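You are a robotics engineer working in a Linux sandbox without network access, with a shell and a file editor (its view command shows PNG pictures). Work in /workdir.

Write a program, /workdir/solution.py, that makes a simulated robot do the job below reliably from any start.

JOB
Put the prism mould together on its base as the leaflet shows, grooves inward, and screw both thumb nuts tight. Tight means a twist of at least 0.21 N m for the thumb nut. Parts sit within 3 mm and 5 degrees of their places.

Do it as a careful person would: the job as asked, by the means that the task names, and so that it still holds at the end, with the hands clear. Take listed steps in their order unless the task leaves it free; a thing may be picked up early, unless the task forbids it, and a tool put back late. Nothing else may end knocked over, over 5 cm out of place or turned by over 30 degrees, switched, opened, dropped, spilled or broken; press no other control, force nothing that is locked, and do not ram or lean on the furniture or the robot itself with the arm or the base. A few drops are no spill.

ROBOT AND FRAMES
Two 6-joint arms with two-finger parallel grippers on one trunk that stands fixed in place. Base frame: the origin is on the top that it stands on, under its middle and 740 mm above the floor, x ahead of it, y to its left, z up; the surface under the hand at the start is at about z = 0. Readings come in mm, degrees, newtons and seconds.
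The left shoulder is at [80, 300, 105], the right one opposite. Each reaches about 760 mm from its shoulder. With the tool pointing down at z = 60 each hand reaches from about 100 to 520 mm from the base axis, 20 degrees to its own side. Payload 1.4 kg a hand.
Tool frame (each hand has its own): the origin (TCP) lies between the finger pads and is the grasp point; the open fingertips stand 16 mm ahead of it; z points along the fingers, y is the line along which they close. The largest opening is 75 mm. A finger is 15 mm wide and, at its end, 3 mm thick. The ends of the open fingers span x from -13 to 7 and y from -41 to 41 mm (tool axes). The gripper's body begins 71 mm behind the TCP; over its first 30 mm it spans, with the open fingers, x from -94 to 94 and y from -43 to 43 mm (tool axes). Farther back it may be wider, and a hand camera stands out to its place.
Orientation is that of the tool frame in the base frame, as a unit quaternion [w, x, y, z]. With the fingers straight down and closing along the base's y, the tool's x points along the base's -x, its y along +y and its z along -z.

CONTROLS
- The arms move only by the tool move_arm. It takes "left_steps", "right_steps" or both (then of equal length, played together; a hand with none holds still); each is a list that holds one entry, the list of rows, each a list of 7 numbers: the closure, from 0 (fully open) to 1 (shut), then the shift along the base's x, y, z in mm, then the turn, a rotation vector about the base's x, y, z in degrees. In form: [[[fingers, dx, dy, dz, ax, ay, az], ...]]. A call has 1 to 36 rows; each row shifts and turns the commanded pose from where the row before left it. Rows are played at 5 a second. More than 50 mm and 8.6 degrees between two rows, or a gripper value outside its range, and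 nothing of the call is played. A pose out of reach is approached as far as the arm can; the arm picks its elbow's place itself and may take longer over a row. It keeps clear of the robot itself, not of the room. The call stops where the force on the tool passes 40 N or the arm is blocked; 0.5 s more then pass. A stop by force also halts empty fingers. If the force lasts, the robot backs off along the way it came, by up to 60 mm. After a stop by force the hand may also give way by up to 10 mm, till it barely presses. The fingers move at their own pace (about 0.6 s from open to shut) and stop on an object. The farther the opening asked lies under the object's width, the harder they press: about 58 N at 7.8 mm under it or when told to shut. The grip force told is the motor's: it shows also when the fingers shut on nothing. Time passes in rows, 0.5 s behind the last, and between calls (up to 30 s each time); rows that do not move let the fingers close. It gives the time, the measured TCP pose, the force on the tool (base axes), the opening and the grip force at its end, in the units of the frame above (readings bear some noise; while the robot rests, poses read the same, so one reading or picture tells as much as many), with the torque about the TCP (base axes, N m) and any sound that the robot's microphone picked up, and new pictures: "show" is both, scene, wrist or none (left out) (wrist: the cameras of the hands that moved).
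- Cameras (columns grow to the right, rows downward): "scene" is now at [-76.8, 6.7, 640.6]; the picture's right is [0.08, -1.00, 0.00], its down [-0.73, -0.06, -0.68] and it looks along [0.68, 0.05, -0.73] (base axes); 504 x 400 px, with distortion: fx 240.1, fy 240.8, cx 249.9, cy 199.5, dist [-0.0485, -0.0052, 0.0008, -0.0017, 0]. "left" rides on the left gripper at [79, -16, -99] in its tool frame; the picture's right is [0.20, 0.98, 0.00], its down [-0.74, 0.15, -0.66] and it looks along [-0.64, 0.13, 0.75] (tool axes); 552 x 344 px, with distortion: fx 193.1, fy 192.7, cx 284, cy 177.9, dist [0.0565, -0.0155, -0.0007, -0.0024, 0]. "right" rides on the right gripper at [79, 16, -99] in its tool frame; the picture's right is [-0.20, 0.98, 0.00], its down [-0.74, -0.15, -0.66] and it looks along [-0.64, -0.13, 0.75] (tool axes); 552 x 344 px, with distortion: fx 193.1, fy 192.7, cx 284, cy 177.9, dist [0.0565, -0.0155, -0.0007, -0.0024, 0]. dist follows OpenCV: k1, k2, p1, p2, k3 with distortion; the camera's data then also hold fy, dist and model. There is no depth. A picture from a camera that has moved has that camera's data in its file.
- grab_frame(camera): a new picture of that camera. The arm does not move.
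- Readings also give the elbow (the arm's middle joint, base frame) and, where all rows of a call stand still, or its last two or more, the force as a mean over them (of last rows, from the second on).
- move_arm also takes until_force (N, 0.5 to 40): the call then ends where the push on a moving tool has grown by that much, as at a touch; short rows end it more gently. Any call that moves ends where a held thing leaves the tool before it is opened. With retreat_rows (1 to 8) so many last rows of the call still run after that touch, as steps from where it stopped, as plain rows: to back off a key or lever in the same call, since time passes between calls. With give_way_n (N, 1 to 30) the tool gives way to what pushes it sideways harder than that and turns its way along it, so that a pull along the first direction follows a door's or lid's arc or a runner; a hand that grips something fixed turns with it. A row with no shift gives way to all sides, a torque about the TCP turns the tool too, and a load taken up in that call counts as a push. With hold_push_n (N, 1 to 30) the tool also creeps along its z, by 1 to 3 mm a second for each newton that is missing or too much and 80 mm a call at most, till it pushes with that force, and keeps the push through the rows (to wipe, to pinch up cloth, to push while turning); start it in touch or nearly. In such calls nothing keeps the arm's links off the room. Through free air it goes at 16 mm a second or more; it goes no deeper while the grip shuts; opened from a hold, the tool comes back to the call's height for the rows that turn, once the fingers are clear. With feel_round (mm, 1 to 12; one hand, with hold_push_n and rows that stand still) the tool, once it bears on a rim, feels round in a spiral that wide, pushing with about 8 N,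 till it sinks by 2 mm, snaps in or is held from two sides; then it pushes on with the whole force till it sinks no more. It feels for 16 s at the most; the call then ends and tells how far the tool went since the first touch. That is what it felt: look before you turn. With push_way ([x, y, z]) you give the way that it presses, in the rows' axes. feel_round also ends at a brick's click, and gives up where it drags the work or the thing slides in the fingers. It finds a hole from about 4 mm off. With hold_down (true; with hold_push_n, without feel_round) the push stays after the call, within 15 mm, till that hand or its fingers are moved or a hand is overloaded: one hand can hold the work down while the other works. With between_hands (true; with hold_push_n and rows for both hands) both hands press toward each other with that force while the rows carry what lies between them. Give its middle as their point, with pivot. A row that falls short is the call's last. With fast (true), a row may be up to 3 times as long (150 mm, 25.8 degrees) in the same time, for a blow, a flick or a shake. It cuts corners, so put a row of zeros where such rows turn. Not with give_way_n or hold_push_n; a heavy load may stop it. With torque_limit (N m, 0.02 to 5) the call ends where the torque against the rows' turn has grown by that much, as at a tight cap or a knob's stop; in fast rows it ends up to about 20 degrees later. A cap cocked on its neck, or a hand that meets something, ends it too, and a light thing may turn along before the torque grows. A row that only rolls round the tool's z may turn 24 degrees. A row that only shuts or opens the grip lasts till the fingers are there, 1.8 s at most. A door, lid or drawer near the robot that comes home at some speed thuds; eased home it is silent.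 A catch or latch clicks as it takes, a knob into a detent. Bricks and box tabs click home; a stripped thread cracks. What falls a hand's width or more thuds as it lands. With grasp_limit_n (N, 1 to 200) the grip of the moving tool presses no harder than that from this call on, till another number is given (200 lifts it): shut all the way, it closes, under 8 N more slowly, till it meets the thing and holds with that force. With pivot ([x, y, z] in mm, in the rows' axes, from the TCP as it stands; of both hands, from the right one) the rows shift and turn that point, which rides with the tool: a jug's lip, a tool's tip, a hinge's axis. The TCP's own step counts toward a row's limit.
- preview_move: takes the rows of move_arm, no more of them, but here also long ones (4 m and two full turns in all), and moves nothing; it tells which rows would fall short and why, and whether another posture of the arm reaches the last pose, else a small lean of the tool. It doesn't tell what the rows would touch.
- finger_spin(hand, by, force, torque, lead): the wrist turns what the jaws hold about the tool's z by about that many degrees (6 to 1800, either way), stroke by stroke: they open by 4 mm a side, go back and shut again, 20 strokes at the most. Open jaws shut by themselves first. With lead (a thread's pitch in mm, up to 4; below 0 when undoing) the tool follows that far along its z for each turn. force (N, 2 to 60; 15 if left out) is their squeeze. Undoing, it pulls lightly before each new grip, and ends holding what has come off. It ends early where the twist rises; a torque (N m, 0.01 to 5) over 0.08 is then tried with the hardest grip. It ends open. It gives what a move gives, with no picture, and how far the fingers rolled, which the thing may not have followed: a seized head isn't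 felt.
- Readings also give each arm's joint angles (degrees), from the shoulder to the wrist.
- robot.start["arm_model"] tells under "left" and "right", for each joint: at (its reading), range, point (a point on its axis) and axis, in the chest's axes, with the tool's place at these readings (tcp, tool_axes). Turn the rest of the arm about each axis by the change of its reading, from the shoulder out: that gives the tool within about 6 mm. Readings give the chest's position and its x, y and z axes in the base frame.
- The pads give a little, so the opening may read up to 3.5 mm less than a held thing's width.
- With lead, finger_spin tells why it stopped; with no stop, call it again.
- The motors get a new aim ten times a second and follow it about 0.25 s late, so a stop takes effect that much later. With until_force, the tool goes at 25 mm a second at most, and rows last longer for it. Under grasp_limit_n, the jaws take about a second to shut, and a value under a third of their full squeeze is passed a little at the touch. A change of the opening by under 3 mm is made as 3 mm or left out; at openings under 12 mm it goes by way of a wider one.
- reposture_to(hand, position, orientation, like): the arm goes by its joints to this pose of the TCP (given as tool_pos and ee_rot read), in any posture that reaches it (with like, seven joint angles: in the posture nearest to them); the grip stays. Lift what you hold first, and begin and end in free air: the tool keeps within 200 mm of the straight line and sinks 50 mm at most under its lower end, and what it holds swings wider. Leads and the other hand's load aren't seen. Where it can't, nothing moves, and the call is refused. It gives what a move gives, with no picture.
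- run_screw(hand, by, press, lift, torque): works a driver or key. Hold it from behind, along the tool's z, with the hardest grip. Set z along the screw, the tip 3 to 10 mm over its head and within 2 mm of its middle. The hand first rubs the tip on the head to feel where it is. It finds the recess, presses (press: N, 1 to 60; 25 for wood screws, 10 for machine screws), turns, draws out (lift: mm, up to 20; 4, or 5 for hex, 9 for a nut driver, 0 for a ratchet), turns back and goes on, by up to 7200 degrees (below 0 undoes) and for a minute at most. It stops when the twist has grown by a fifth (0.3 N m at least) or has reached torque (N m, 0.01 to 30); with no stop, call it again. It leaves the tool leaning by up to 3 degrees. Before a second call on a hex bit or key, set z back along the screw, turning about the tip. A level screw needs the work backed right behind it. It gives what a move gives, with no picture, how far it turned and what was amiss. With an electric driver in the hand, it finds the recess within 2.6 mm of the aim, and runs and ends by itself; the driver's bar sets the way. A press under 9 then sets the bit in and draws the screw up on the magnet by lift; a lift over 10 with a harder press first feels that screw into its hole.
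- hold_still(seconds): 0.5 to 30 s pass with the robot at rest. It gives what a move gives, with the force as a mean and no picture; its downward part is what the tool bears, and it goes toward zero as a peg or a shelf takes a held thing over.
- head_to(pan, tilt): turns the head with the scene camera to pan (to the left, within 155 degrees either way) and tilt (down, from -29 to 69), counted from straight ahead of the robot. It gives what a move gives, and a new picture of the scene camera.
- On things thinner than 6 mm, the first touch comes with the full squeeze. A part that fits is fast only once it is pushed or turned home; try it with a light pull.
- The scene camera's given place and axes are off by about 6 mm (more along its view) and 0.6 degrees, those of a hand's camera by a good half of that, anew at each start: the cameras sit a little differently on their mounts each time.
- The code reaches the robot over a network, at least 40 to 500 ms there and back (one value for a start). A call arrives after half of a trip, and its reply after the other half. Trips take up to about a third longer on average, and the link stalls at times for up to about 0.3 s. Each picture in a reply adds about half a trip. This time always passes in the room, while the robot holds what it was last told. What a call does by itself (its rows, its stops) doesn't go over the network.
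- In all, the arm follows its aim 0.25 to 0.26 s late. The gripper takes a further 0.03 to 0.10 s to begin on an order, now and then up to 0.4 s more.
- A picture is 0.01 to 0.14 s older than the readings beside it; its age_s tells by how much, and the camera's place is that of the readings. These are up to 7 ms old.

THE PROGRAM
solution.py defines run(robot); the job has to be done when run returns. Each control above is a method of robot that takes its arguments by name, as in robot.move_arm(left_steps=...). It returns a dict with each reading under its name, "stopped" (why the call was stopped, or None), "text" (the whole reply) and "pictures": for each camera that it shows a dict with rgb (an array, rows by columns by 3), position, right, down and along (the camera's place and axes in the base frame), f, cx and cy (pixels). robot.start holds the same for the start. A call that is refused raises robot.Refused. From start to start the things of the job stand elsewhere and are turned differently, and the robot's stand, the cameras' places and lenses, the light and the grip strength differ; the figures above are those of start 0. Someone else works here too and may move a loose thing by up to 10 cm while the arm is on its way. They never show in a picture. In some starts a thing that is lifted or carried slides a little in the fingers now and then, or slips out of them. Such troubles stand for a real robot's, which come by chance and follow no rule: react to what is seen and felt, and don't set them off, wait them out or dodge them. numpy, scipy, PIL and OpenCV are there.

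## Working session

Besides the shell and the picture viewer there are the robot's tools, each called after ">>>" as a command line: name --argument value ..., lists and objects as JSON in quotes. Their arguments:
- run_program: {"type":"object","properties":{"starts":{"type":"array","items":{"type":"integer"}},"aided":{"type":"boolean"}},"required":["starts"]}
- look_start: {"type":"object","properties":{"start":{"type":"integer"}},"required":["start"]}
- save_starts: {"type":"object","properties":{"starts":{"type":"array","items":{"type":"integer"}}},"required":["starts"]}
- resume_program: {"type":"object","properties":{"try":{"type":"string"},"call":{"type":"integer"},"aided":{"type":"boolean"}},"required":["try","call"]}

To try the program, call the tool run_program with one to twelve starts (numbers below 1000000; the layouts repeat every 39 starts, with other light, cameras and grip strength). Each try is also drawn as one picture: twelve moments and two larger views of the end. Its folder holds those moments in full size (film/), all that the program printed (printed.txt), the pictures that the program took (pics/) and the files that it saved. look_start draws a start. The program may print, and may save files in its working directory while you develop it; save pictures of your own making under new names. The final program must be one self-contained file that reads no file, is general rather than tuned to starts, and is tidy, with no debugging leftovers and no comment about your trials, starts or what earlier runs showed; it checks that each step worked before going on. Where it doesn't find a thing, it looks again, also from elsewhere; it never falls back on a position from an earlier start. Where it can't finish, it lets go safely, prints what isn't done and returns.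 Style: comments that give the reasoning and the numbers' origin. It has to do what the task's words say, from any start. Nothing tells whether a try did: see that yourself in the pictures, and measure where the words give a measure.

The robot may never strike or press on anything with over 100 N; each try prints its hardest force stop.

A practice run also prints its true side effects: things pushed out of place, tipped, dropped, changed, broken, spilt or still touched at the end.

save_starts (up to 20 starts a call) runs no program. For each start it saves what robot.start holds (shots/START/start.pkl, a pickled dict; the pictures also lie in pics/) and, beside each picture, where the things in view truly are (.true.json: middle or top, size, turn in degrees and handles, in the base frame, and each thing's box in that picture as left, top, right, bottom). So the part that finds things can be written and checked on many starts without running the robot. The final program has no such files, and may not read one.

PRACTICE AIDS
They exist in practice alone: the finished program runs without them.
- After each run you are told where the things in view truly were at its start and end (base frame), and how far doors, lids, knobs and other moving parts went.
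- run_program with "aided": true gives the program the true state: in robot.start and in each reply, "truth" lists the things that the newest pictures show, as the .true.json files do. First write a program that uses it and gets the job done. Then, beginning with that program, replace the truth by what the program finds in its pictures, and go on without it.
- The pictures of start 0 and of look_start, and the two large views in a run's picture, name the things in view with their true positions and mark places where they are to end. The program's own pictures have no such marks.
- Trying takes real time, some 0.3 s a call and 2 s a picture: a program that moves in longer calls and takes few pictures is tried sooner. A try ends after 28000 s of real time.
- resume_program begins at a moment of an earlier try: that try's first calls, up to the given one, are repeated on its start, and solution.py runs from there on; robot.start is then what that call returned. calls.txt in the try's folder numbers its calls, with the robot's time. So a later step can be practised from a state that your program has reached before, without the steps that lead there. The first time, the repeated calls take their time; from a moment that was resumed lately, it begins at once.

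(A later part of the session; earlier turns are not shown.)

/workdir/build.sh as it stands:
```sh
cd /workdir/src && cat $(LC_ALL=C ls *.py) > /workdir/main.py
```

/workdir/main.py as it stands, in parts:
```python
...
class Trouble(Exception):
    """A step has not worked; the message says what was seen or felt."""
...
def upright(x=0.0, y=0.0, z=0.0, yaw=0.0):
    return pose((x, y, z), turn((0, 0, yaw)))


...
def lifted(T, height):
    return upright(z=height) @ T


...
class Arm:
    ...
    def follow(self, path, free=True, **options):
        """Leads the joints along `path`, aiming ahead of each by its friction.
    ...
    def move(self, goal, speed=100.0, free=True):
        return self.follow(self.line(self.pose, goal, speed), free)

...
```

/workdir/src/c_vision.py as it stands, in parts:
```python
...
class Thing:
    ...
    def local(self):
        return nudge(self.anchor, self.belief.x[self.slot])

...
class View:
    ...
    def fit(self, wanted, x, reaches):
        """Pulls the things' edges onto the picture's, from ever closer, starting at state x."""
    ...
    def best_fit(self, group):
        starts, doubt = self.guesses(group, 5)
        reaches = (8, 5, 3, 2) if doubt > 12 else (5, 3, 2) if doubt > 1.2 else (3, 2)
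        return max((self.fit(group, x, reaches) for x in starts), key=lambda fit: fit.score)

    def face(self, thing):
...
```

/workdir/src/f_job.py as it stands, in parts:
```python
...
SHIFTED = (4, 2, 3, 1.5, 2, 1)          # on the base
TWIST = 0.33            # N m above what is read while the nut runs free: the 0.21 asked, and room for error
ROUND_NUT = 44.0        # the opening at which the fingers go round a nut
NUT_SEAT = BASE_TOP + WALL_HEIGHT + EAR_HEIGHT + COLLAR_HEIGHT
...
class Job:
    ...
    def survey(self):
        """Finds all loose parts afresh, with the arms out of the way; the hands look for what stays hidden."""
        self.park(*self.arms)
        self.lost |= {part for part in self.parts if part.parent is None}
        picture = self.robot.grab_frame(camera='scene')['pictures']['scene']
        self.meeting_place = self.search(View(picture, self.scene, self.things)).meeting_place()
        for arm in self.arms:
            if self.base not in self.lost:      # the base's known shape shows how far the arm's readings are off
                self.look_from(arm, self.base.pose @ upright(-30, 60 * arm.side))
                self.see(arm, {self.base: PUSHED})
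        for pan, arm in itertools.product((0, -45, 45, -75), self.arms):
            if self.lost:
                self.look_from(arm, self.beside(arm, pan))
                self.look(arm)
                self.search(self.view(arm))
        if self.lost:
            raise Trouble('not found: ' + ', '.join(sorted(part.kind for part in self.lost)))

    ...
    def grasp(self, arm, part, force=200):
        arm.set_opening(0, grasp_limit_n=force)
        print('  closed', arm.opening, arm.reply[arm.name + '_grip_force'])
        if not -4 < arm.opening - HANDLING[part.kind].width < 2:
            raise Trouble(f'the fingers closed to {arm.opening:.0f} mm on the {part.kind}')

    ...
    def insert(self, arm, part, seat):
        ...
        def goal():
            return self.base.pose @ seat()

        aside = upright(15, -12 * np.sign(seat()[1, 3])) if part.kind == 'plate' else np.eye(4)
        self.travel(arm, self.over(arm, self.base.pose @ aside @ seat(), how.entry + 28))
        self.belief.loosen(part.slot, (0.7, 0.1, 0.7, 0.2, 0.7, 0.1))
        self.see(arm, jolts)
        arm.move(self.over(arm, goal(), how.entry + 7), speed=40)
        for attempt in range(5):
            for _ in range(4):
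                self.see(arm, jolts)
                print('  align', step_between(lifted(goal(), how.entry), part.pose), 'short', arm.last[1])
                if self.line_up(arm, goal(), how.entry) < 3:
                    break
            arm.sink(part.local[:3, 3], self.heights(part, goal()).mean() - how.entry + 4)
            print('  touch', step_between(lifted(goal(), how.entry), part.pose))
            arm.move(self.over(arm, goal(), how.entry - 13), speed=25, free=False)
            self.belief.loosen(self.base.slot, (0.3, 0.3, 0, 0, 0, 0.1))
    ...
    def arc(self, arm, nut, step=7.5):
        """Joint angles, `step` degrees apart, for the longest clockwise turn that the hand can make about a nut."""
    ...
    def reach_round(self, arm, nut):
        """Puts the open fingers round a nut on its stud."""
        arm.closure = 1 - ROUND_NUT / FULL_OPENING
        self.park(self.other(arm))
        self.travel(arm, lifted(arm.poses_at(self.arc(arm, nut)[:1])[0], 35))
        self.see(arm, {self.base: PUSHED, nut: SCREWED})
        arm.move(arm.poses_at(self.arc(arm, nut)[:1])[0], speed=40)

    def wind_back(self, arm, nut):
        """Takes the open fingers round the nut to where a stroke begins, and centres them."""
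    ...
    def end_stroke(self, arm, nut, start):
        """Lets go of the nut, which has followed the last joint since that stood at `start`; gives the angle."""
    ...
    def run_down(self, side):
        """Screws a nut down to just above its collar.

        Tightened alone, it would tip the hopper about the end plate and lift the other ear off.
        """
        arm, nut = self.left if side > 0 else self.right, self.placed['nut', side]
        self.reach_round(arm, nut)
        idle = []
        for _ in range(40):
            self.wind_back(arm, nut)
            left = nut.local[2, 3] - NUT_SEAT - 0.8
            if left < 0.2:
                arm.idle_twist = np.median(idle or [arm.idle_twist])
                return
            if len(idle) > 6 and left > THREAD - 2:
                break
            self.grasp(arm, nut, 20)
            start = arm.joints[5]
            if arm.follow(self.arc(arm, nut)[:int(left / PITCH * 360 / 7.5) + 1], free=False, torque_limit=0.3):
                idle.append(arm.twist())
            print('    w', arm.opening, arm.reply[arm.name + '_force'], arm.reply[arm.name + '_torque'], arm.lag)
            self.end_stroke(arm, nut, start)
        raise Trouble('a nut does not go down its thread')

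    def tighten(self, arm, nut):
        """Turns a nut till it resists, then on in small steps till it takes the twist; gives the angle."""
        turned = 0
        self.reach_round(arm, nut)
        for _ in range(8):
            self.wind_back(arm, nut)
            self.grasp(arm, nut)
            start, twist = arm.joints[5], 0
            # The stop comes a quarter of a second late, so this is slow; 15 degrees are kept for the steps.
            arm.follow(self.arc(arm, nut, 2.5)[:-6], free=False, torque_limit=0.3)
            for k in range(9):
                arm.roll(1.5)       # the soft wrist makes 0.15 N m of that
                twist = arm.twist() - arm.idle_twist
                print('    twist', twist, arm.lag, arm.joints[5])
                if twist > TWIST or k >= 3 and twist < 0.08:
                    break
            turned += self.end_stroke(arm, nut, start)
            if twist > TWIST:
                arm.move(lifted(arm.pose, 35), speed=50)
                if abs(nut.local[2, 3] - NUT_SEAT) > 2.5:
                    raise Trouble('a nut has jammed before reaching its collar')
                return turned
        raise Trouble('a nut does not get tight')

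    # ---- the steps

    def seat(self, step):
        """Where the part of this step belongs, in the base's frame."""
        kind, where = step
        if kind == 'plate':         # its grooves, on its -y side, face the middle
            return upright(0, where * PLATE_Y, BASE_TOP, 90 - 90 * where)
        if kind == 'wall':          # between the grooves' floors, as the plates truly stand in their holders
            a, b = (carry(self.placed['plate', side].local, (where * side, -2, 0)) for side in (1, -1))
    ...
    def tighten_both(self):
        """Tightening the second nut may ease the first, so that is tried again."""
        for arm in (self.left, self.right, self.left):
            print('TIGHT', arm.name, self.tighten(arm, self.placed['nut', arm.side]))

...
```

View /workdir/runs/019_start15/looks/000.jpg

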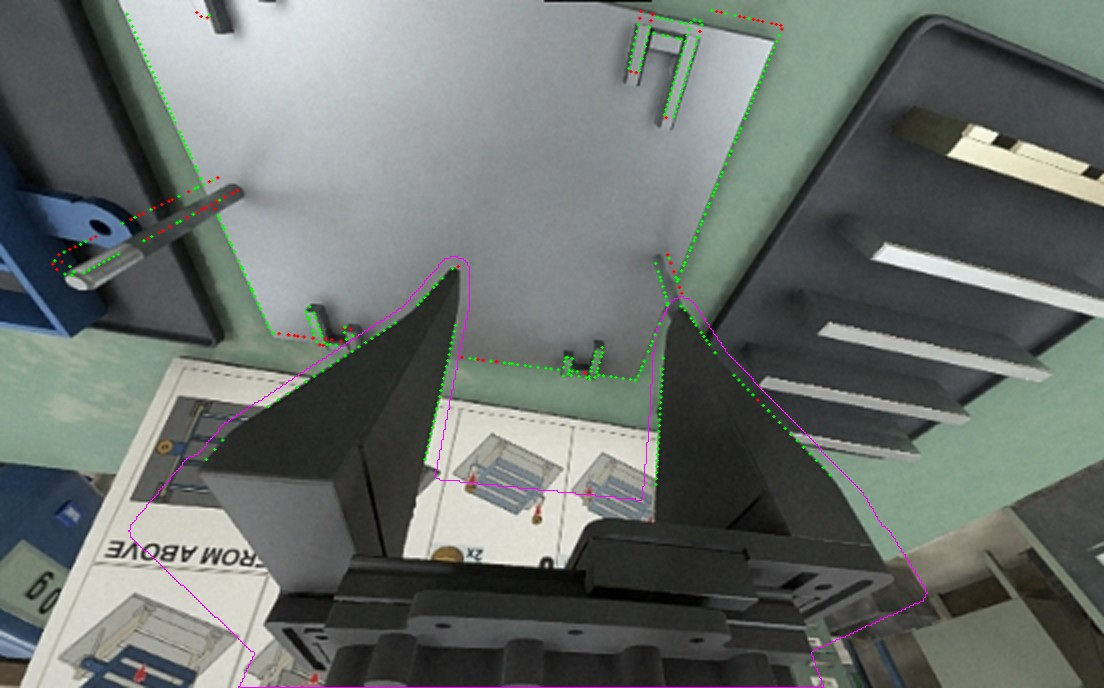

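```bash
cd /workdir; python - <<'E'
p='src/c_vision.py'; s=open(p).read()
s=s.replace('''        return max((self.fit(group, x, reaches) for x in starts), key=lambda fit: fit.score)
''','''        best = max((self.fit(group, x, reaches) for x in starts), key=lambda fit: fit.score)
        while doubt > 1.2:      # edges that were out of reach at first may be caught from there
            again = self.fit(group, best.x, reaches)
            if again.score < best.score + 2:
                break
            best = again
        return best
''')
open(p,'w').write(s)
p='src/f_job.py'; s=open(p).read()
a=s.index('    def tighten(self'); b=s.index('    # ---- the steps')
s=s[:a]+'''    def tighten(self, arm, nut):
        """Turns a nut on till it takes the twist.

        Against a tight nut, the soft wrist builds up 0.14 N m for each degree. So the steps are
        short enough to read the twist after each of them and stop in time.
        """
        self.reach_round(arm, nut)
        for _ in range(6):
            self.wind_back(arm, nut)
            self.grasp(arm, nut)
            start, twist, path = arm.joints[5], 0, self.arc(arm, nut, 1.25)
            while twist < TWIST and len(path) > 3:
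                path = path[3 if twist < 0.15 else 1:]
                arm.follow(path[:1], free=False)
                twist = arm.twist() - arm.idle_twist
                print('    twist', round(twist, 2), arm.lag, round(arm.joints[5], 1), arm.opening)
            print('TIGHT', arm.name, self.end_stroke(arm, nut, start))
            if twist >= TWIST:
                arm.move(lifted(arm.pose, 35), speed=50)
                if abs(nut.local[2, 3] - NUT_SEAT) > 2.5:
                    raise Trouble('a nut has jammed before reaching its collar')
                return
        raise Trouble('a nut does not get tight')

'''+s[b:]
s=s.replace("            print('TIGHT', arm.name, self.tighten(arm, self.placed['nut', arm.side]))","            self.tighten(arm, self.placed['nut', arm.side])")
s=s.replace("TWIST = 0.33 ","TWIST = 0.45 ").replace("NUT_SEAT - 0.8","NUT_SEAT - 0.65").replace("upright(-30, 60 * arm.side)","upright(-50, 60 * arm.side)")
s=s.replace("for attempt in range(5):\n            for _ in range(4):","for attempt in range(4):\n            for _ in range(4):")
open(p,'w').write(s)
E
sh build.sh; python mock.py 19 2>&1 | tail -3; tail -5 /tmp/m/dev.txt | cut -c1-200
```

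```text
   TEXT 467 move_arm ['']
   truth []
   TEXT 468 move_arm ['']
   TEXT 469 move_arm ['']
real s 11.429466247558594 cpu 15.739208483
```

>>> run_program --starts '[39,40,41,42,43,44,45,46]' --aided true

```text
start 39: the program ran to its end; ended at 1662 s after 751 calls; force stops 0; side effects: none; picture: runs/020_start39/film.png
truly, at the start (base frame, mm): prism mould base middle [336.0, 44.0, 51.0], turned -91.0 degrees; mould wall middle [290.0, 326.0, 24.0], turned -90.0 degrees; mould wall middle [340.0, 334.0, 24.0], turned -90.0 degrees; mould wall middle [390.0, 326.0, 24.0], turned -90.0 degrees; mould wall middle [440.0, 334.0, 24.0], turned -90.0 degrees; grooved end plate middle [240.0, 330.0, 24.0], turned 0.0 degrees; grooved end plate middle [238.0, -280.0, 24.0], turned 0.0 degrees; filling hopper middle [398.0, -280.0, 18.0], turned -90.0 degrees; spacer collar middle [283.0, -180.0, 16.0], turned -90.0 degrees; spacer collar middle [283.0, -245.0, 16.0], turned -90.0 degrees; thumb nut middle [283.0, -315.0, 12.0], turned -90.0 degrees; thumb nut middle [283.0, -380.0, 12.0], turned -90.0 degrees; wall tray middle [345.0, 330.0, 6.0], turned -90.0 degrees; hopper tray middle [345.0, -280.0, 6.0], turned -90.0 degrees; prism mould leaflet middle [606.0, 36.0, 133.0], turned -90.0 degrees
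truly, at the end (base frame, mm): prism mould base middle [336.0, 44.0, 51.0], turned -91.0 degrees; mould wall middle [361.0, 43.0, 30.0], turned 88.0 degrees; mould wall middle [311.0, 45.0, 30.0], turned 89.0 degrees; mould wall middle [411.0, 42.0, 30.0], turned 89.0 degrees; mould wall middle [261.0, 46.0, 30.0], turned 88.0 degrees; grooved end plate middle [338.0, 130.0, 30.0], turned 89.0 degrees; grooved end plate middle [334.0, -42.0, 30.0], turned -91.0 degrees; filling hopper middle [336.0, 44.0, 64.0], turned -91.0 degrees; spacer collar middle [333.0, -75.0, 70.0], turned 18.0 degrees; spacer collar middle [338.0, 162.0, 70.0], turned 14.0 degrees; thumb nut middle [334.0, -74.0, 90.0], turned -140.0 degrees; thumb nut middle [339.0, 162.0, 90.0], turned -40.0 degrees; wall tray middle [345.0, 330.0, 6.0], turned -90.0 degrees; hopper tray middle [345.0, -280.0, 6.0], turned -90.0 degrees; chest of test sheets this monday drawer middle [375.0, -766.0, 24.0], slid to 0.0 (shut 0.0, open 260.0); delivery note middle [440.0, -765.0, 122.0], its own corners [[327.0, -704.0, 122.0], [345.0, -851.0, 122.0], [553.0, -826.0, 122.0], [535.0, -679.0, 122.0]], 100% lying open
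truly, parts that move: chest of test sheets this monday drawer slides from 0 (shut) to 260 (open) mm: 0 at the start, 0 to 0 on the way, 0 at the end; chest of test sheets this tuesday drawer slides from 0 (shut) to 260 (open) mm: 0 at the start, 0 to 0 on the way, 0 at the end

start 40: the program ran to its end; ended at 1617 s after 667 calls; force stops 0; side effects: none; picture: runs/020_start40/film.png
truly, at the start (base frame, mm): prism mould base middle [311.0, 82.0, 51.0], turned -93.0 degrees; mould wall middle [240.0, 376.0, 24.0], turned -90.0 degrees; mould wall middle [290.0, 384.0, 24.0], turned -90.0 degrees; mould wall middle [340.0, 376.0, 24.0], turned -90.0 degrees; mould wall middle [393.0, 361.0, 24.0], turned -98.0 degrees; grooved end plate middle [190.0, 380.0, 24.0], turned 0.0 degrees; grooved end plate middle [188.0, -230.0, 24.0], turned 0.0 degrees; filling hopper middle [348.0, -230.0, 18.0], turned -90.0 degrees; spacer collar middle [233.0, -130.0, 16.0], turned -90.0 degrees; spacer collar middle [233.0, -195.0, 16.0], turned -90.0 degrees; thumb nut middle [233.0, -265.0, 12.0], turned -90.0 degrees; thumb nut middle [233.0, -330.0, 12.0], turned -90.0 degrees; hopper tray middle [295.0, -230.0, 6.0], turned -90.0 degrees; wall tray middle [295.0, 380.0, 6.0], turned -90.0 degrees; prism mould leaflet middle [555.0, 90.0, 133.0], turned -90.0 degrees; platform scale tare button middle [790.0, -343.0, -5.0], slid to -0.0 (shut 0.0, open 2.0)
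truly, at the end (base frame, mm): prism mould base middle [311.0, 82.0, 51.0], turned -93.0 degrees; mould wall middle [285.0, 84.0, 30.0], turned 87.0 degrees; mould wall middle [236.0, 87.0, 30.0], turned 87.0 degrees; mould wall middle [335.0, 82.0, 30.0], turned 87.0 degrees; mould wall middle [385.0, 79.0, 30.0], turned 87.0 degrees; grooved end plate middle [314.0, 169.0, 30.0], turned 87.0 degrees; grooved end plate middle [307.0, -4.0, 30.0], turned -93.0 degrees; filling hopper middle [311.0, 83.0, 64.0], turned -93.0 degrees; spacer collar middle [304.0, -35.0, 70.0], turned 27.0 degrees; spacer collar middle [316.0, 201.0, 70.0], turned -45.0 degrees; thumb nut middle [305.0, -35.0, 90.0], turned 53.0 degrees; thumb nut middle [316.0, 200.0, 90.0], turned -6.0 degrees; wall tray middle [295.0, 380.0, 6.0], turned -90.0 degrees; hopper tray middle [295.0, -230.0, 6.0], turned -90.0 degrees; chest of test sheets this monday drawer middle [325.0, -716.0, 24.0], slid to 0.0 (shut 0.0, open 260.0); delivery note middle [390.0, -715.0, 122.0], its own corners [[277.0, -654.0, 122.0], [295.0, -801.0, 122.0], [503.0, -776.0, 122.0], [485.0, -629.0, 122.0]], 100% lying open
truly, parts that move: platform scale tare button slides from 0 (shut) to 2 (open) mm: -0 at the start, -0 to -0 on the way, -0 at the end; chest of test sheets this monday drawer slides from 0 (shut) to 260 (open) mm: 0 at the start, 0 to 0 on the way, 0 at the end; chest of test sheets this tuesday drawer slides from 0 (shut) to 260 (open) mm: 0 at the start, 0 to 0 on the way, 0 at the end

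start 41: the program ran to its end; ended at 1665 s after 718 calls; force stops 0; side effects: none; picture: runs/020_start41/film.png
truly, at the start (base frame, mm): prism mould base middle [307.0, 91.0, 51.0], turned -89.0 degrees; mould wall middle [240.0, 376.0, 24.0], turned -90.0 degrees; mould wall middle [290.0, 384.0, 24.0], turned -90.0 degrees; mould wall middle [340.0, 376.0, 24.0], turned -90.0 degrees; mould wall middle [390.0, 384.0, 24.0], turned -90.0 degrees; grooved end plate middle [190.0, 380.0, 24.0], turned 0.0 degrees; grooved end plate middle [188.0, -230.0, 24.0], turned 0.0 degrees; filling hopper middle [348.0, -230.0, 18.0], turned -90.0 degrees; spacer collar middle [233.0, -130.0, 16.0], turned -90.0 degrees; spacer collar middle [233.0, -195.0, 16.0], turned -90.0 degrees; thumb nut middle [233.0, -265.0, 12.0], turned -90.0 degrees; thumb nut middle [233.0, -330.0, 12.0], turned -90.0 degrees; hopper tray middle [295.0, -230.0, 6.0], turned -90.0 degrees; wall tray middle [295.0, 380.0, 6.0], turned -90.0 degrees; prism mould leaflet middle [550.0, 101.0, 133.0], turned -89.0 degrees; platform scale tare button middle [790.0, -343.0, -5.0], slid to -0.0 (shut 0.0, open 2.0)
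truly, at the end (base frame, mm): prism mould base middle [307.0, 91.0, 51.0], turned -89.0 degrees; mould wall middle [281.0, 91.0, 30.0], turned 91.0 degrees; mould wall middle [331.0, 92.0, 30.0], turned 91.0 degrees; mould wall middle [381.0, 93.0, 30.0], turned 91.0 degrees; mould wall middle [231.0, 89.0, 30.0], turned 91.0 degrees; grooved end plate middle [304.0, 177.0, 30.0], turned 91.0 degrees; grooved end plate middle [308.0, 5.0, 30.0], turned -89.0 degrees; filling hopper middle [307.0, 91.0, 64.0], turned -89.0 degrees; spacer collar middle [303.0, 208.0, 70.0], turned -30.0 degrees; spacer collar middle [309.0, -28.0, 70.0], turned -159.0 degrees; thumb nut middle [310.0, -27.0, 90.0], turned -153.0 degrees; thumb nut middle [304.0, 209.0, 90.0], turned -2.0 degrees; wall tray middle [295.0, 380.0, 6.0], turned -90.0 degrees; hopper tray middle [295.0, -230.0, 6.0], turned -90.0 degrees; chest of test sheets this monday drawer middle [325.0, -716.0, 24.0], slid to 0.0 (shut 0.0, open 260.0); chest of test sheets this tuesday drawer middle [325.0, -716.0, -101.0], slid to 0.0 (shut 0.0, open 260.0)
truly, parts that move: platform scale tare button slides from 0 (shut) to 2 (open) mm: -0 at the start, -0 to -0 on the way, -0 at the end; chest of test sheets this monday drawer slides from 0 (shut) to 260 (open) mm: 0 at the start, 0 to 0 on the way, 0 at the end; chest of test sheets this tuesday drawer slides from 0 (shut) to 260 (open) mm: 0 at the start, 0 to 0 on the way, 0 at the end
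c274 Trouble: the collar is not where it was expected

start 42: the program ran to its end; ended at 1398 s after 621 calls; force stops 0; side effects: none; picture: runs/020_start42/film.png
truly, at the start (base frame, mm): prism mould base middle [282.0, 79.0, 51.0], turned -92.0 degrees; mould wall middle [240.0, 376.0, 24.0], turned -90.0 degrees; mould wall middle [290.0, 384.0, 24.0], turned -90.0 degrees; mould wall middle [340.0, 376.0, 24.0], turned -90.0 degrees; mould wall middle [390.0, 384.0, 24.0], turned -90.0 degrees; grooved end plate middle [190.0, 380.0, 24.0], turned 0.0 degrees; grooved end plate middle [188.0, -230.0, 24.0], turned 0.0 degrees; filling hopper middle [348.0, -230.0, 18.0], turned -90.0 degrees; spacer collar middle [225.0, -143.0, 16.0], turned 59.0 degrees; spacer collar middle [233.0, -195.0, 16.0], turned -90.0 degrees; thumb nut middle [233.0, -265.0, 12.0], turned -90.0 degrees; thumb nut middle [233.0, -330.0, 12.0], turned -90.0 degrees; hopper tray middle [295.0, -230.0, 6.0], turned -90.0 degrees; wall tray middle [295.0, 380.0, 6.0], turned -90.0 degrees; prism mould leaflet middle [551.0, 110.0, 133.0], turned -91.0 degrees; platform scale tare button middle [790.0, -343.0, -5.0], slid to -0.0 (shut 0.0, open 2.0)
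truly, at the end (base frame, mm): prism mould base middle [282.0, 79.0, 51.0], turned -92.0 degrees; mould wall middle [307.0, 78.0, 30.0], turned 88.0 degrees; mould wall middle [257.0, 80.0, 30.0], turned 88.0 degrees; mould wall middle [357.0, 76.0, 30.0], turned 88.0 degrees; mould wall middle [207.0, 82.0, 30.0], turned 88.0 degrees; grooved end plate middle [285.0, 165.0, 30.0], turned 88.0 degrees; grooved end plate middle [279.0, -7.0, 30.0], turned -92.0 degrees; filling hopper middle [282.0, 80.0, 64.0], turned -93.0 degrees; spacer collar middle [277.0, -40.0, 70.0], turned 85.0 degrees; spacer collar middle [287.0, 197.0, 70.0], turned -43.0 degrees; thumb nut middle [278.0, -39.0, 90.0], turned -39.0 degrees; thumb nut middle [287.0, 197.0, 90.0], turned 19.0 degrees; wall tray middle [295.0, 380.0, 6.0], turned -90.0 degrees; hopper tray middle [295.0, -230.0, 6.0], turned -90.0 degrees; chest of test sheets this monday drawer middle [325.0, -716.0, 24.0], slid to 0.0 (shut 0.0, open 260.0); delivery note middle [390.0, -715.0, 122.0], its own corners [[277.0, -654.0, 122.0], [295.0, -801.0, 122.0], [503.0, -776.0, 122.0], [485.0, -629.0, 122.0]], 100% lying open
truly, parts that move: platform scale tare button slides from 0 (shut) to 2 (open) mm: -0 at the start, -0 to -0 on the way, -0 at the end; chest of test sheets this monday drawer slides from 0 (shut) to 260 (open) mm: 0 at the start, 0 to 0 on the way, 0 at the end; chest of test sheets this tuesday drawer slides from 0 (shut) to 260 (open) mm: 0 at the start, 0 to 0 on the way, 0 at the end

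start 43: the program ran to its end; ended at 1616 s after 755 calls; force stops 0; side effects: none; picture: runs/020_start43/film.png
truly, at the start (base frame, mm): prism mould base middle [315.0, 49.0, 51.0], turned -93.0 degrees; mould wall middle [290.0, 326.0, 24.0], turned -90.0 degrees; mould wall middle [340.0, 334.0, 24.0], turned -90.0 degrees; mould wall middle [390.0, 326.0, 24.0], turned -90.0 degrees; mould wall middle [440.0, 334.0, 24.0], turned -90.0 degrees; grooved end plate middle [240.0, 330.0, 24.0], turned 0.0 degrees; grooved end plate middle [238.0, -280.0, 24.0], turned 0.0 degrees; filling hopper middle [398.0, -280.0, 18.0], turned -90.0 degrees; spacer collar middle [287.0, -206.0, 16.0], turned 167.0 degrees; spacer collar middle [283.0, -245.0, 16.0], turned -90.0 degrees; thumb nut middle [283.0, -315.0, 12.0], turned -90.0 degrees; thumb nut middle [283.0, -380.0, 12.0], turned -90.0 degrees; wall tray middle [345.0, 330.0, 6.0], turned -90.0 degrees; hopper tray middle [345.0, -280.0, 6.0], turned -90.0 degrees; prism mould leaflet middle [605.0, 40.0, 133.0], turned -90.0 degrees
truly, at the end (base frame, mm): prism mould base middle [315.0, 49.0, 51.0], turned -93.0 degrees; mould wall middle [340.0, 48.0, 30.0], turned 87.0 degrees; mould wall middle [290.0, 50.0, 30.0], turned 87.0 degrees; mould wall middle [390.0, 45.0, 30.0], turned 87.0 degrees; mould wall middle [240.0, 53.0, 30.0], turned 87.0 degrees; grooved end plate middle [319.0, 134.0, 30.0], turned 87.0 degrees; grooved end plate middle [311.0, -37.0, 30.0], turned -93.0 degrees; filling hopper middle [315.0, 49.0, 64.0], turned -93.0 degrees; spacer collar middle [309.0, -70.0, 70.0], turned -147.0 degrees; spacer collar middle [320.0, 166.0, 70.0], turned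 34.0 degrees; thumb nut middle [309.0, -69.0, 90.0], turned -5.0 degrees; thumb nut middle [321.0, 166.0, 90.0], turned 0.0 degrees; wall tray middle [345.0, 330.0, 6.0], turned -90.0 degrees; hopper tray middle [345.0, -280.0, 6.0], turned -90.0 degrees; delivery note middle [440.0, -765.0, 122.0], its own corners [[327.0, -704.0, 122.0], [345.0, -851.0, 122.0], [553.0, -826.0, 122.0], [535.0, -679.0, 122.0]], 100% lying open; chest of test sheets this tuesday drawer middle [375.0, -766.0, -101.0], slid to 0.0 (shut 0.0, open 260.0)
truly, parts that move: chest of test sheets this monday drawer slides from 0 (shut) to 260 (open) mm: 0 at the start, 0 to 0 on the way, 0 at the end; chest of test sheets this tuesday drawer slides from 0 (shut) to 260 (open) mm: 0 at the start, 0 to 0 on the way, 0 at the end; platform scale tare button slides from 0 (shut) to 2 (open) mm: -0 at the start, -0 to -0 on the way, -0 at the end
c55 Trouble: stopped in row 6 (right hand): the held thing left the tool; the commanded pose is now the measured one

start 44: the program ran to its end; ended at 1752 s after 660 calls; force stops 0; side effects: none; picture: runs/020_start44/film.png
truly, at the start (base frame, mm): prism mould base middle [311.0, 51.0, 51.0], turned -92.0 degrees; mould wall middle [290.0, 326.0, 24.0], turned -90.0 degrees; mould wall middle [340.0, 334.0, 24.0], turned -90.0 degrees; mould wall middle [390.0, 326.0, 24.0], turned -90.0 degrees; mould wall middle [440.0, 334.0, 24.0], turned -90.0 degrees; grooved end plate middle [240.0, 330.0, 24.0], turned 0.0 degrees; grooved end plate middle [238.0, -280.0, 24.0], turned 0.0 degrees; filling hopper middle [398.0, -280.0, 18.0], turned -90.0 degrees; spacer collar middle [283.0, -180.0, 16.0], turned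 -90.0 degrees; spacer collar middle [283.0, -245.0, 16.0], turned -90.0 degrees; thumb nut middle [283.0, -315.0, 12.0], turned -90.0 degrees; thumb nut middle [283.0, -380.0, 12.0], turned -90.0 degrees; wall tray middle [345.0, 330.0, 6.0], turned -90.0 degrees; hopper tray middle [345.0, -280.0, 6.0], turned -90.0 degrees; prism mould leaflet middle [605.0, 40.0, 133.0], turned -90.0 degrees
truly, at the end (base frame, mm): prism mould base middle [311.0, 51.0, 51.0], turned -92.0 degrees; mould wall middle [335.0, 50.0, 30.0], turned 88.0 degrees; mould wall middle [285.0, 52.0, 30.0], turned 88.0 degrees; mould wall middle [386.0, 47.0, 30.0], turned 88.0 degrees; mould wall middle [235.0, 54.0, 30.0], turned 88.0 degrees; grooved end plate middle [314.0, 136.0, 30.0], turned 88.0 degrees; grooved end plate middle [307.0, -35.0, 30.0], turned -93.0 degrees; filling hopper middle [310.0, 51.0, 64.0], turned -92.0 degrees; spacer collar middle [315.0, 169.0, 70.0], turned 17.0 degrees; spacer collar middle [305.0, -68.0, 70.0], turned -54.0 degrees; thumb nut middle [306.0, -67.0, 90.0], turned -32.0 degrees; thumb nut middle [316.0, 169.0, 90.0], turned -11.0 degrees; wall tray middle [345.0, 330.0, 6.0], turned -90.0 degrees; hopper tray middle [345.0, -280.0, 6.0], turned -90.0 degrees; chest of test sheets this monday drawer middle [375.0, -766.0, 24.0], slid to 0.0 (shut 0.0, open 260.0); chest of test sheets this tuesday drawer middle [375.0, -766.0, -101.0], slid to 0.0 (shut 0.0, open 260.0)
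truly, parts that move: chest of test sheets this monday drawer slides from 0 (shut) to 260 (open) mm: 0 at the start, 0 to 0 on the way, 0 at the end; chest of test sheets this tuesday drawer slides from 0 (shut) to 260 (open) mm: 0 at the start, 0 to 0 on the way, 0 at the end
c262 Trouble: the collar is not where it was expected

start 45: the program ran to its end; ended at 1601 s after 697 calls; force stops 0; side effects: none; picture: runs/020_start45/film.png
truly, at the start (base frame, mm): prism mould base middle [311.0, 48.0, 51.0], turned -88.0 degrees; mould wall middle [290.0, 326.0, 24.0], turned -90.0 degrees; mould wall middle [340.0, 334.0, 24.0], turned -90.0 degrees; mould wall middle [390.0, 326.0, 24.0], turned -90.0 degrees; mould wall middle [440.0, 334.0, 24.0], turned -90.0 degrees; grooved end plate middle [240.0, 330.0, 24.0], turned 0.0 degrees; grooved end plate middle [238.0, -280.0, 24.0], turned 0.0 degrees; filling hopper middle [398.0, -280.0, 18.0], turned -90.0 degrees; spacer collar middle [273.0, -197.0, 16.0], turned 28.0 degrees; spacer collar middle [283.0, -245.0, 16.0], turned -90.0 degrees; thumb nut middle [283.0, -315.0, 12.0], turned -90.0 degrees; thumb nut middle [283.0, -380.0, 12.0], turned -90.0 degrees; wall tray middle [345.0, 330.0, 6.0], turned -90.0 degrees; hopper tray middle [345.0, -280.0, 6.0], turned -90.0 degrees; prism mould leaflet middle [601.0, 21.0, 133.0], turned -90.0 degrees
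truly, at the end (base frame, mm): prism mould base middle [311.0, 48.0, 51.0], turned -88.0 degrees; mould wall middle [336.0, 49.0, 30.0], turned 92.0 degrees; mould wall middle [286.0, 47.0, 30.0], turned 93.0 degrees; mould wall middle [385.0, 51.0, 30.0], turned 92.0 degrees; mould wall middle [236.0, 46.0, 30.0], turned -88.0 degrees; grooved end plate middle [307.0, 134.0, 30.0], turned 92.0 degrees; grooved end plate middle [314.0, -38.0, 30.0], turned -88.0 degrees; filling hopper middle [310.0, 48.0, 64.0], turned -88.0 degrees; spacer collar middle [314.0, -70.0, 70.0], turned -51.0 degrees; spacer collar middle [306.0, 166.0, 70.0], turned 10.0 degrees; thumb nut middle [315.0, -70.0, 90.0], turned 38.0 degrees; thumb nut middle [306.0, 166.0, 90.0], turned 6.0 degrees; wall tray middle [345.0, 330.0, 6.0], turned -90.0 degrees; hopper tray middle [345.0, -280.0, 6.0], turned -90.0 degrees; chest of test sheets this monday drawer middle [375.0, -766.0, 24.0], slid to 0.0 (shut 0.0, open 260.0); delivery note middle [440.0, -765.0, 122.0], its own corners [[327.0, -704.0, 122.0], [345.0, -851.0, 122.0], [553.0, -826.0, 122.0], [535.0, -679.0, 122.0]], 100% lying open
truly, parts that move: chest of test sheets this monday drawer slides from 0 (shut) to 260 (open) mm: 0 at the start, 0 to 0 on the way, 0 at the end; chest of test sheets this tuesday drawer slides from 0 (shut) to 260 (open) mm: 0 at the start, 0 to 0 on the way, 0 at the end

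start 46: the program ran to its end; ended at 1550 s after 622 calls; force stops 0; side effects: none; picture: runs/020_start46/film.png
truly, at the start (base frame, mm): prism mould base middle [282.0, 86.0, 51.0], turned -90.0 degrees; mould wall middle [240.0, 376.0, 24.0], turned -90.0 degrees; mould wall middle [290.0, 384.0, 24.0], turned -90.0 degrees; mould wall middle [340.0, 376.0, 24.0], turned -90.0 degrees; mould wall middle [390.0, 384.0, 24.0], turned -90.0 degrees; grooved end plate middle [190.0, 380.0, 24.0], turned 0.0 degrees; grooved end plate middle [188.0, -230.0, 24.0], turned 0.0 degrees; filling hopper middle [348.0, -230.0, 18.0], turned -90.0 degrees; spacer collar middle [242.0, -122.0, 16.0], turned -67.0 degrees; spacer collar middle [233.0, -195.0, 16.0], turned -90.0 degrees; thumb nut middle [233.0, -265.0, 12.0], turned -90.0 degrees; thumb nut middle [233.0, -330.0, 12.0], turned -90.0 degrees; hopper tray middle [295.0, -230.0, 6.0], turned -90.0 degrees; wall tray middle [295.0, 380.0, 6.0], turned -90.0 degrees; prism mould leaflet middle [555.0, 90.0, 133.0], turned -90.0 degrees; platform scale tare button middle [790.0, -343.0, -5.0], slid to -0.0 (shut 0.0, open 2.0)
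truly, at the end (base frame, mm): prism mould base middle [282.0, 86.0, 51.0], turned -90.0 degrees; mould wall middle [307.0, 86.0, 30.0], turned 90.0 degrees; mould wall middle [257.0, 86.0, 30.0], turned 90.0 degrees; mould wall middle [357.0, 86.0, 30.0], turned 90.0 degrees; mould wall middle [207.0, 86.0, 30.0], turned 90.0 degrees; grooved end plate middle [282.0, 172.0, 30.0], turned 90.0 degrees; grooved end plate middle [282.0, 0.0, 30.0], turned -90.0 degrees; filling hopper middle [282.0, 86.0, 64.0], turned -90.0 degrees; spacer collar middle [281.0, -32.0, 70.0], turned -7.0 degrees; spacer collar middle [281.0, 203.0, 70.0], turned -43.0 degrees; thumb nut middle [282.0, -32.0, 90.0], turned -19.0 degrees; thumb nut middle [282.0, 204.0, 90.0], turned -6.0 degrees; wall tray middle [295.0, 380.0, 6.0], turned -90.0 degrees; hopper tray middle [295.0, -230.0, 6.0], turned -90.0 degrees; chest of test sheets this monday drawer middle [325.0, -716.0, 24.0], slid to 0.0 (shut 0.0, open 260.0); delivery note middle [390.0, -715.0, 122.0], its own corners [[277.0, -654.0, 122.0], [295.0, -801.0, 122.0], [503.0, -776.0, 122.0], [485.0, -629.0, 122.0]], 100% lying open
truly, parts that move: platform scale tare button slides from 0 (shut) to 2 (open) mm: -0 at the start, -0 to -0 on the way, -0 at the end; chest of test sheets this monday drawer slides from 0 (shut) to 260 (open) mm: 0 at the start, 0 to 0 on the way, 0 at the end; chest of test sheets this tuesday drawer slides from 0 (shut) to 260 (open) mm: 0 at the start, 0 to 0 on the way, 0 at the end
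c258 Trouble: a pose was out of reach
```

```bash
cd /workdir; cat > sm.sh <<'E'
for d in runs/$1_start*; do f=$d/dev.txt; echo "== $d entered: $(awk '/^STEP/{if(n)printf "%s%d ",k,n; n=0; k=substr($2,3,1)} /entered/{n++} END{printf "%s%d",k,n}' $f) | $(tail -1 $f | cut -c1-40)"; grep -B1 TIGHT $f | grep -v '^--' | awk '/twist/{t=$2} /TIGHT/{printf "%s %d:%s  ",$2,$3,t} END{print ""}'; grep -n "Trouble\|Not done\|Traceback\|jolt" $f | cut -c1-110; done
E
sh sm.sh 020
```

```text
== runs/020_start39 entered: p1 p2 w1 w1 w1 w1 h1 c1 c1 n1 n1 | real s 3109.823091506958 cpu 172.0428423
left 139:0.47  right 220:0.17  right 49:0.5  left 16:0.54  
97:      jolt plate [-0.18 -0.01  0.73 -0.11 -0.   -0.08] 46.8 52.5
405:      jolt nut [-2.83 -2.12 -0.02 -0.   -0.    0.87] 21.6 29.0
== runs/020_start40 entered: p1 p1 w1 w1 w1 w1 h1 c1 c1 n1 n1 | real s 3096.8079075813293 cpu 164.941297
left 156:0.48  right 220:0.16  right 44:0.46  left 0:0.67  
50:      jolt plate [ 0.22  0.17 -0.02 -0.   -0.   -0.12] 79.2 86.5
143:      jolt wall [-0.51  2.09  0.    0.    0.    0.28] 59.9 76.7
199:      jolt wall [ 0.09  0.   -0.2  -0.01  1.17 -0.01] 37.3 42.2
== runs/020_start41 entered: p1 p2 w1 w1 w1 w1 h1 c1 c1 n1 n1 | real s 2993.2265536785126 cpu 176.829540
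left 221:-0.02  left 72:0.47  right 150:0.46  left 0:0.6  
16:      jolt base [ 1.54  1.42 -0.   -0.    0.    0.23] 57.9 222.4
212:      jolt wall [-1.67  0.02  0.78  0.08 -0.44 -0.09] 20.4 31.8
279:Trouble: the collar is not where it was expected
313:      jolt collar [ 2.04 -0.84  0.14 -0.    0.   -0.6 ] 7.7 28.3
== runs/020_start42 entered: p1 p1 w1 w1 w1 w1 h1 c1 c1 n1 n1 | real s 2420.4751987457275 cpu 163.593227
left 132:0.47  right 149:0.45  left 11:0.47  
92:      jolt wall [-0.07  1.39 -0.    0.    0.    0.18] 74.5 85.4
99:      jolt wall [-0.05 -0.   -0.67 -0.    0.94  0.05] 39.7 49.3
133:      jolt wall [-0.13  1.41 -0.01  0.    0.   -0.23] 63.3 74.8
== runs/020_start43 entered: p1 p1 w1 w1 w1 w1 h1 c1 c1 n1 n1 | real s 2909.2987694740295 cpu 172.424092
left 186:0.48  right 215:0.15  right 57:0.61  left 23:0.48  
60:Trouble: stopped in row 6 (right hand): the held thing left the tool; the commanded pose is now the measure
204:      jolt wall [-1.73  0.05 -2.19  0.12 -0.76  0.28] 42.4 48.1
234:      jolt hopper [ 1.92  0.06  1.71  0.11  0.61 -0.07] 270.2 289.4
== runs/020_start44 entered: p1 p1 w1 w1 w1 w1 h1 c1 c1 n1 n1 | real s 3070.7912492752075 cpu 174.742958
left 114:0.49  right 163:0.49  left 0:0.49  
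125:      jolt wall [ 0.1   1.17 -0.    0.    0.   -0.22] 68.4 79.1
162:      jolt wall [-0.07  1.29 -0.    0.    0.   -0.08] 67.9 78.3
259:      jolt collar [ 1.63 -5.47  0.   -0.    0.    0.56] -11.6 -4.0
261:Trouble: the collar is not where it was expected
== runs/020_start45 entered: p1 p1 w1 w1 w1 w1 h1 c1 c1 n1 n1 | real s 2826.1879646778107 cpu 167.451530
left 220:-0.01  left 71:0.46  right 132:0.46  left 10:0.53  
63:      jolt plate [-0.74  1.39 -0.02 -0.    0.    0.24] 77.5 86.6
120:      jolt wall [-0.33  2.54  0.   -0.   -0.   -0.11] 47.7 58.1
181:      jolt wall [-1.27 -0.01 -2.62  0.19 -1.79 -0.14] 28.1 35.2
185:      jolt wall [ 0.41  0.02  0.8  -0.07  1.69 -0.04] 40.1 45.1
208:      jolt hopper [ 0.09  1.62  0.   -0.    0.    0.26] 255.3 312.1
== runs/020_start46 entered: p1 p1 w1 w1 w1 w1 h1 c1 c1 n1 n1 | real s 2571.783725976944 cpu 169.3193559
left 116:0.45  right 161:0.54  left 0:0.66  
177:      jolt wall [ 0.25  0.94 -0.03  0.    0.   -0.24] 68.1 79.1
255:Trouble: a pose was out of reach
267:      jolt collar [-1.81 -0.86  0.03 -0.    0.    0.89] 26.2 32.1
494:      jolt base [-2.21  1.12  0.   -0.    0.    0.26] 438.1 723.2
```

```bash
cd /workdir; for s in 39 43 42; do awk '/twist/{printf "%s ",$2} /TIGHT/{print "<-",$2,$3}' runs/020_start$s/dev.txt | sed 's/0\././g' | cut -c1-900; done; for x in "41 268,283" "44 250,264" "46 246,259" "43 52,76"; do set -- $x; echo == $1; sed -n $2p runs/020_start$1/dev.txt | grep -v inch | cut -c1-250; done
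```

```text
-.09 -.02 .0 -.01 .0 -.01 -.02 .02 -.03 -.04 -.01 .0 .01 -.02 -.02 .0 .01 .01 .02 .08 .06 .04 .02 .03 .04 .03 .03 .08 .1 .17 .15 .16 .14 .23 .22 .25 .23 .22 .26 .27 .3 .29 .33 .33 .4 .4 .42 .37 .35 .38 .34 .27 .26 .19 .16 .12 .01 .04 .27 .34 .43 .47 <- left 139.86205015405938
.05 .07 .05 .04 .04 .07 .08 .05 .03 .08 .08 .08 .06 .06 .08 .05 .03 .08 .08 .1 .1 .12 .04 .08 .07 .08 .11 .07 .1 .13 .1 .1 .13 .15 .1 .11 .1 .11 .11 .09 -.12 .07 .09 .15 .12 .11 .11 .13 .11 .12 .16 .15 .17 .06 .09 .09 .1 .12 .14 .15 .11 .17 .17 .15 .16 .13 .14 .15 .18 .13 .17 <- right 22.783525097151
-.01 -.04 .17 .12 .2 .17 .19 .18 .19 .16 .12 .19 .15 .17 .17 .17 .17 .22 .18 .23 .24 .16 .18 .14 .23 .28 .22 .31 .28 .29 .31 .5 <- right 49.266795210262885
-.71 .03 .27 .17 .13 .0 .07 .34 .42 .54 <- left 16.34724301836536
-.01 .03 .0 .03 -.03 -.01 .02 -.01 .01 -.02 -.02 -.04 .02 .03 -.03 .0 -.01 -.02 .02 .02 -.02 -.01 -.01 .02 .01 -.01 .01 .02 .02 -.02 -.02 -.03 -.02 .01 .02 .06 .02 -.01 .0 -.01 .02 .03 .02 .04 .06 .05 .13 .11 .17 .21 .14 .22 .2 .17 .26 .25 .25 .3 .36 .32 .35 .35 .23 .38 .42 .48 <- left 186.69298992669803
-.16 .03 .05 .03 -.01 .03 .04 .02 .03 .05 .06 .04 .09 .01 .05 .03 .07 .03 .08 .05 .11 .08 .07 .05 .07 .06 .05 .08 .08 .07 .06 .12 .09 .07 .12 .07 .06 .09 .1 .08 .11 .1 .09 .11 .11 .08 .12 .13 .1 .1 .15 .13 .12 .14 .15 .12 .17 .13 .08 .13 .16 .12 .14 .14 .14 .15 <- right 215.07275872562903
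-.2 .13 .16 .17 .12 .14 .19 .13 .19 .19 .18 .16 .2 .19 .17 .19 .21 .16 .19 .13 .19 .17 .15 .2 .17 .22 .2 .22 .24 .21 .21 .24 .21 .19 .25 .23 .27 .31 .34 .32 .61 <- right 57.58172881034924
.34 .3 .3 .24 .14 .1 -.06 -.04 .19 .32 .48 <- left 23.280236360672475
-.01 -.01 -.01 .01 -.03 .0 .0 -.03 -.01 -.02 .0 -.01 -.01 .01 .0 .0 -.03 .02 .01 .0 .0 .02 .03 .03 -.01 .03 .07 .08 .08 .17 .16 .14 .14 .02 -.08 -.02 .14 .21 .23 .26 .23 .3 .27 .33 .34 .35 .42 .37 .47 <- left 132.9219266408057
.04 .05 .05 .04 .05 .04 .05 .08 .06 .07 .07 .09 .06 .03 .09 .05 .09 .04 .08 .07 .08 .07 .1 .1 .06 .11 .1 .09 .11 .1 .09 .1 .12 .1 .1 .09 .15 .14 .19 .2 .23 .24 .27 .27 .28 .31 .34 .31 .32 .31 .39 .36 .38 .38 .41 .44 .45 <- right 149.16426521148213
-.04 -.15 .13 .47 <- left 11.798109886712496
== 41
  down [6.22 6.72] [-1.1  -1.07  6.47  0.13 -0.17 -0.19] [0.3, -0.1, 2.7]
  down [-0.37  2.69] [-0.73  0.23  1.16  0.74  0.01 -0.22] [0.4, 2.2, 3.0]
  down [-1.7   1.31] [-1.05  0.52 -0.19  0.73 -0.18 -0.12] [1.4, 0.3, 10.2]
    [67 c272 t609 r] [-0.1 -0.7  0.7 -0.3 -0.1  0.1] | b96:0.70 p53:0.72 p85:0.82 w42:0.84 w81:0.80 w66:0.88 w45:0.82 h586:0.88
  placed [-0.38  0.64 -0.    0.15 -0.06 -0.13] 0.8772003094781431
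   truth [('base', 307.0, 91.0, 0.0, 1.0), ('wall', 281.0, 91.0, 10.0, 91.0), ('wall', 331.0, 92.0, 10.0, 91.0), ('wall', 381.0, 93.0, 10.0, 91.0), ('wall', 231.0, 89.0, 10.0, 91.0), ('plate', 304.0, 177.0, 10.0, -179.0), ('plate', 308.0, 5.0, 10.0, 
CALL 272 t 609.2 step 7
STEP ('collar', -1)
choose left collar 1 0.0016492901357628488 1.3988625338832374
choose right collar 0 0.01053885759593828 1.6353104898806428
    [68 c274 t617 r] [ 0.  -0.2 -0.6 -0.   0.1 -0. ] | n76:0.90 c61:0.90 c54:0.00 F105:0.85
Trouble: the collar is not where it was expected
found base [305.47  89.99  -0.  ] 1.4
found nut [ 231.87 -266.72    3.99] 0.1
found nut [ 232.09 -331.42    3.99] -0.0
found collar [ 186.98 -220.11    3.99] -0.0
== 44
  down [-1.    2.91] [-1.31  1.34  0.95  0.95 -0.07  0.01] [1.8, -0.4, 5.7]
  down [-1.69  2.78] [-0.95  0.35  0.55  1.08 -0.15 -0.07] [-0.4, 1.6, 10.8]
    [62 c260 t648 r] [ 0.2 -1.3  0.  -0.5 -0.  -0.1] | b99:0.76 p55:0.66 p88:0.80 w79:0.77 w52:0.89 w42:0.69 h583:0.87
  placed [ 0.17  0.77 -0.    0.19  0.02  0.18] 0.8713297690948864
   truth [('base', 311.0, 51.0, 0.0, -2.0), ('wall', 335.0, 50.0, 10.0, 88.0), ('wall', 285.0, 52.0, 10.0, 88.0), ('wall', 386.0, 47.0, 10.0, 88.0), ('wall', 235.0, 54.0, 10.0, 88.0), ('plate', 314.0, 136.0, 10.0, -2.0), ('plate', 307.0, -35.0, 10.0,
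CALL 260 t 647.8 step 7
STEP ('collar', -1)
choose left collar 2 0.013829848868204096 1.6080908548231196
choose right collar 0 0.010412997076532017 0.9164146534422792
      jolt collar [ 1.63 -5.47  0.   -0.    0.    0.56] -11.6 -4.0
    [63 c262 t656 r] [ 0.4  0.3 -0.4  0.1 -0.   0.1] | n74:0.90 c59:0.90 c52:0.23 F104:0.87
Trouble: the collar is not where it was expected
found base [313.4   51.79   0.  ] -2.6
found nut [ 284.49 -314.74    4.  ] -0.1
found nut [ 284.52 -379.55    4.  ] 0.0
== 46
    [69 c255 t593 r] [-0.1 -0.2 -0.1 -0.2  0.1 -0. ] | b196:0.82 p19:0.64 p113:0.79 w47:0.75 w19:0.86 h190:0.81 c49:0.87
  placed [-0.21 -0.19  0.    0.   -0.    0.  ] 0.8732346734507153
   truth [('base', 282.0, 86.0, 0.0, 0.0), ('wall', 307.0, 86.0, 10.0, 90.0), ('wall', 257.0, 86.0, 10.0, 90.0), ('wall', 357.0, 86.0, 10.0, 90.0), ('wall', 207.0, 86.0, 10.0, 90.0), ('plate', 282.0, 172.0, 10.0, -180.0), ('plate', 282.0, 0.0, 10.0, 
CALL 255 t 592.7 step 8
STEP ('collar', 1)
choose left collar 2 0.01696920138248483 1.6713276616986976
choose right collar 0 0.015568468971491998 1093.0317706613425
   TEXT 257 move_arm ['left hand out of reach, approached as far as the arm can: row 26 (row 26: joint 4 at its end (1 is at the shoulder); short by 5.0 mm and 1.0 degrees)']
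STOP left a pose was out of reach [-0.01, -0.11, -0.03] [58.0, 54.1, 0.0, 20.9, 84.8, 90.0, 1.8]
Trouble: a pose was out of reach
found base [283.47  86.17   0.  ] 0.1
found nut [ 235.11 -264.99    3.99] 0.1
found nut [ 235.33 -330.08    3.99] 0.0
found collar [ 234.99 -194.52    3.99] -0.0
== 43
    [10 c46 t111 r] [ 3.5  0.7 -1.2  0.2  0.4 -0.1] | p131:0.86 n69:0.68 c47:0.84 c38:0.84 F105:0.86
      face 74.6 50.5
    [11 c49 t116 r] [ 0.2 -0.4  0.3 -0.1  0.2 -0. ] | p223:0.77 n76:0.76 c44:0.86
    [12 c51 t119 r] [-0.7 -0.8  0.1  0.1 -0.1 -0.1] | p231:0.71 n78:0.84 c35:0.89
  grasp miss [-0.49  0.56 -0.15  0.    0.08  0.13]
  closed 11.7 57.1
   TEXT 54 move_arm ['stopped in row 6 (right hand): the held thing left the tool; the commanded pose is now the measured one']
STOP right stopped in row 6 (right hand): the held thing left the tool; the commanded pose is now the measured one [0.05, 0.01, 0.02] [24.7, -18.7, 0.0, 132.8, 62.4, 91.8, -64.5]
Trouble: stopped in row 6 (right hand): the held thing left the tool; the commanded pose is now the measured one
found base [318.68  46.65  -0.  ] -3.0
found hopper [ 401.77 -282.76    4.02] 0.1
      face 44.6 52.4
found plate [ 244.57 -282.35    4.  ] -89.8
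found wall [393.86 326.18   3.96] 89.5
found wall [443.54 333.9    3.98] 89.5
found wall [343.59 333.23   3.99] 89.5
found wall [292.98 324.87   3.98] 89.9
found nut [ 286.77 -317.71    4.  ] 0.0
found nut [ 286.82 -382.93    4.  ] 0.1
found collar [ 287.09 -247.42    4.  ] 0.0
found collar [ 291.12 -208.32    4.  ] -0.1
    [13 c60 t142 l] [-0.5  0.4 -0.4  0.1  0.  -0.1] | b414:0.87 p194:0.83 F102:0.85
    [14 c63 t154 r] [ 0.6 -0.6 -0.5 -0.3 -0.1 -0. ] | b418:0.83 p239:0.84 F105:0.81
STEP ('plate', -1)
choose left plate 12 1094.6421203994416 0.4777297553467904
```

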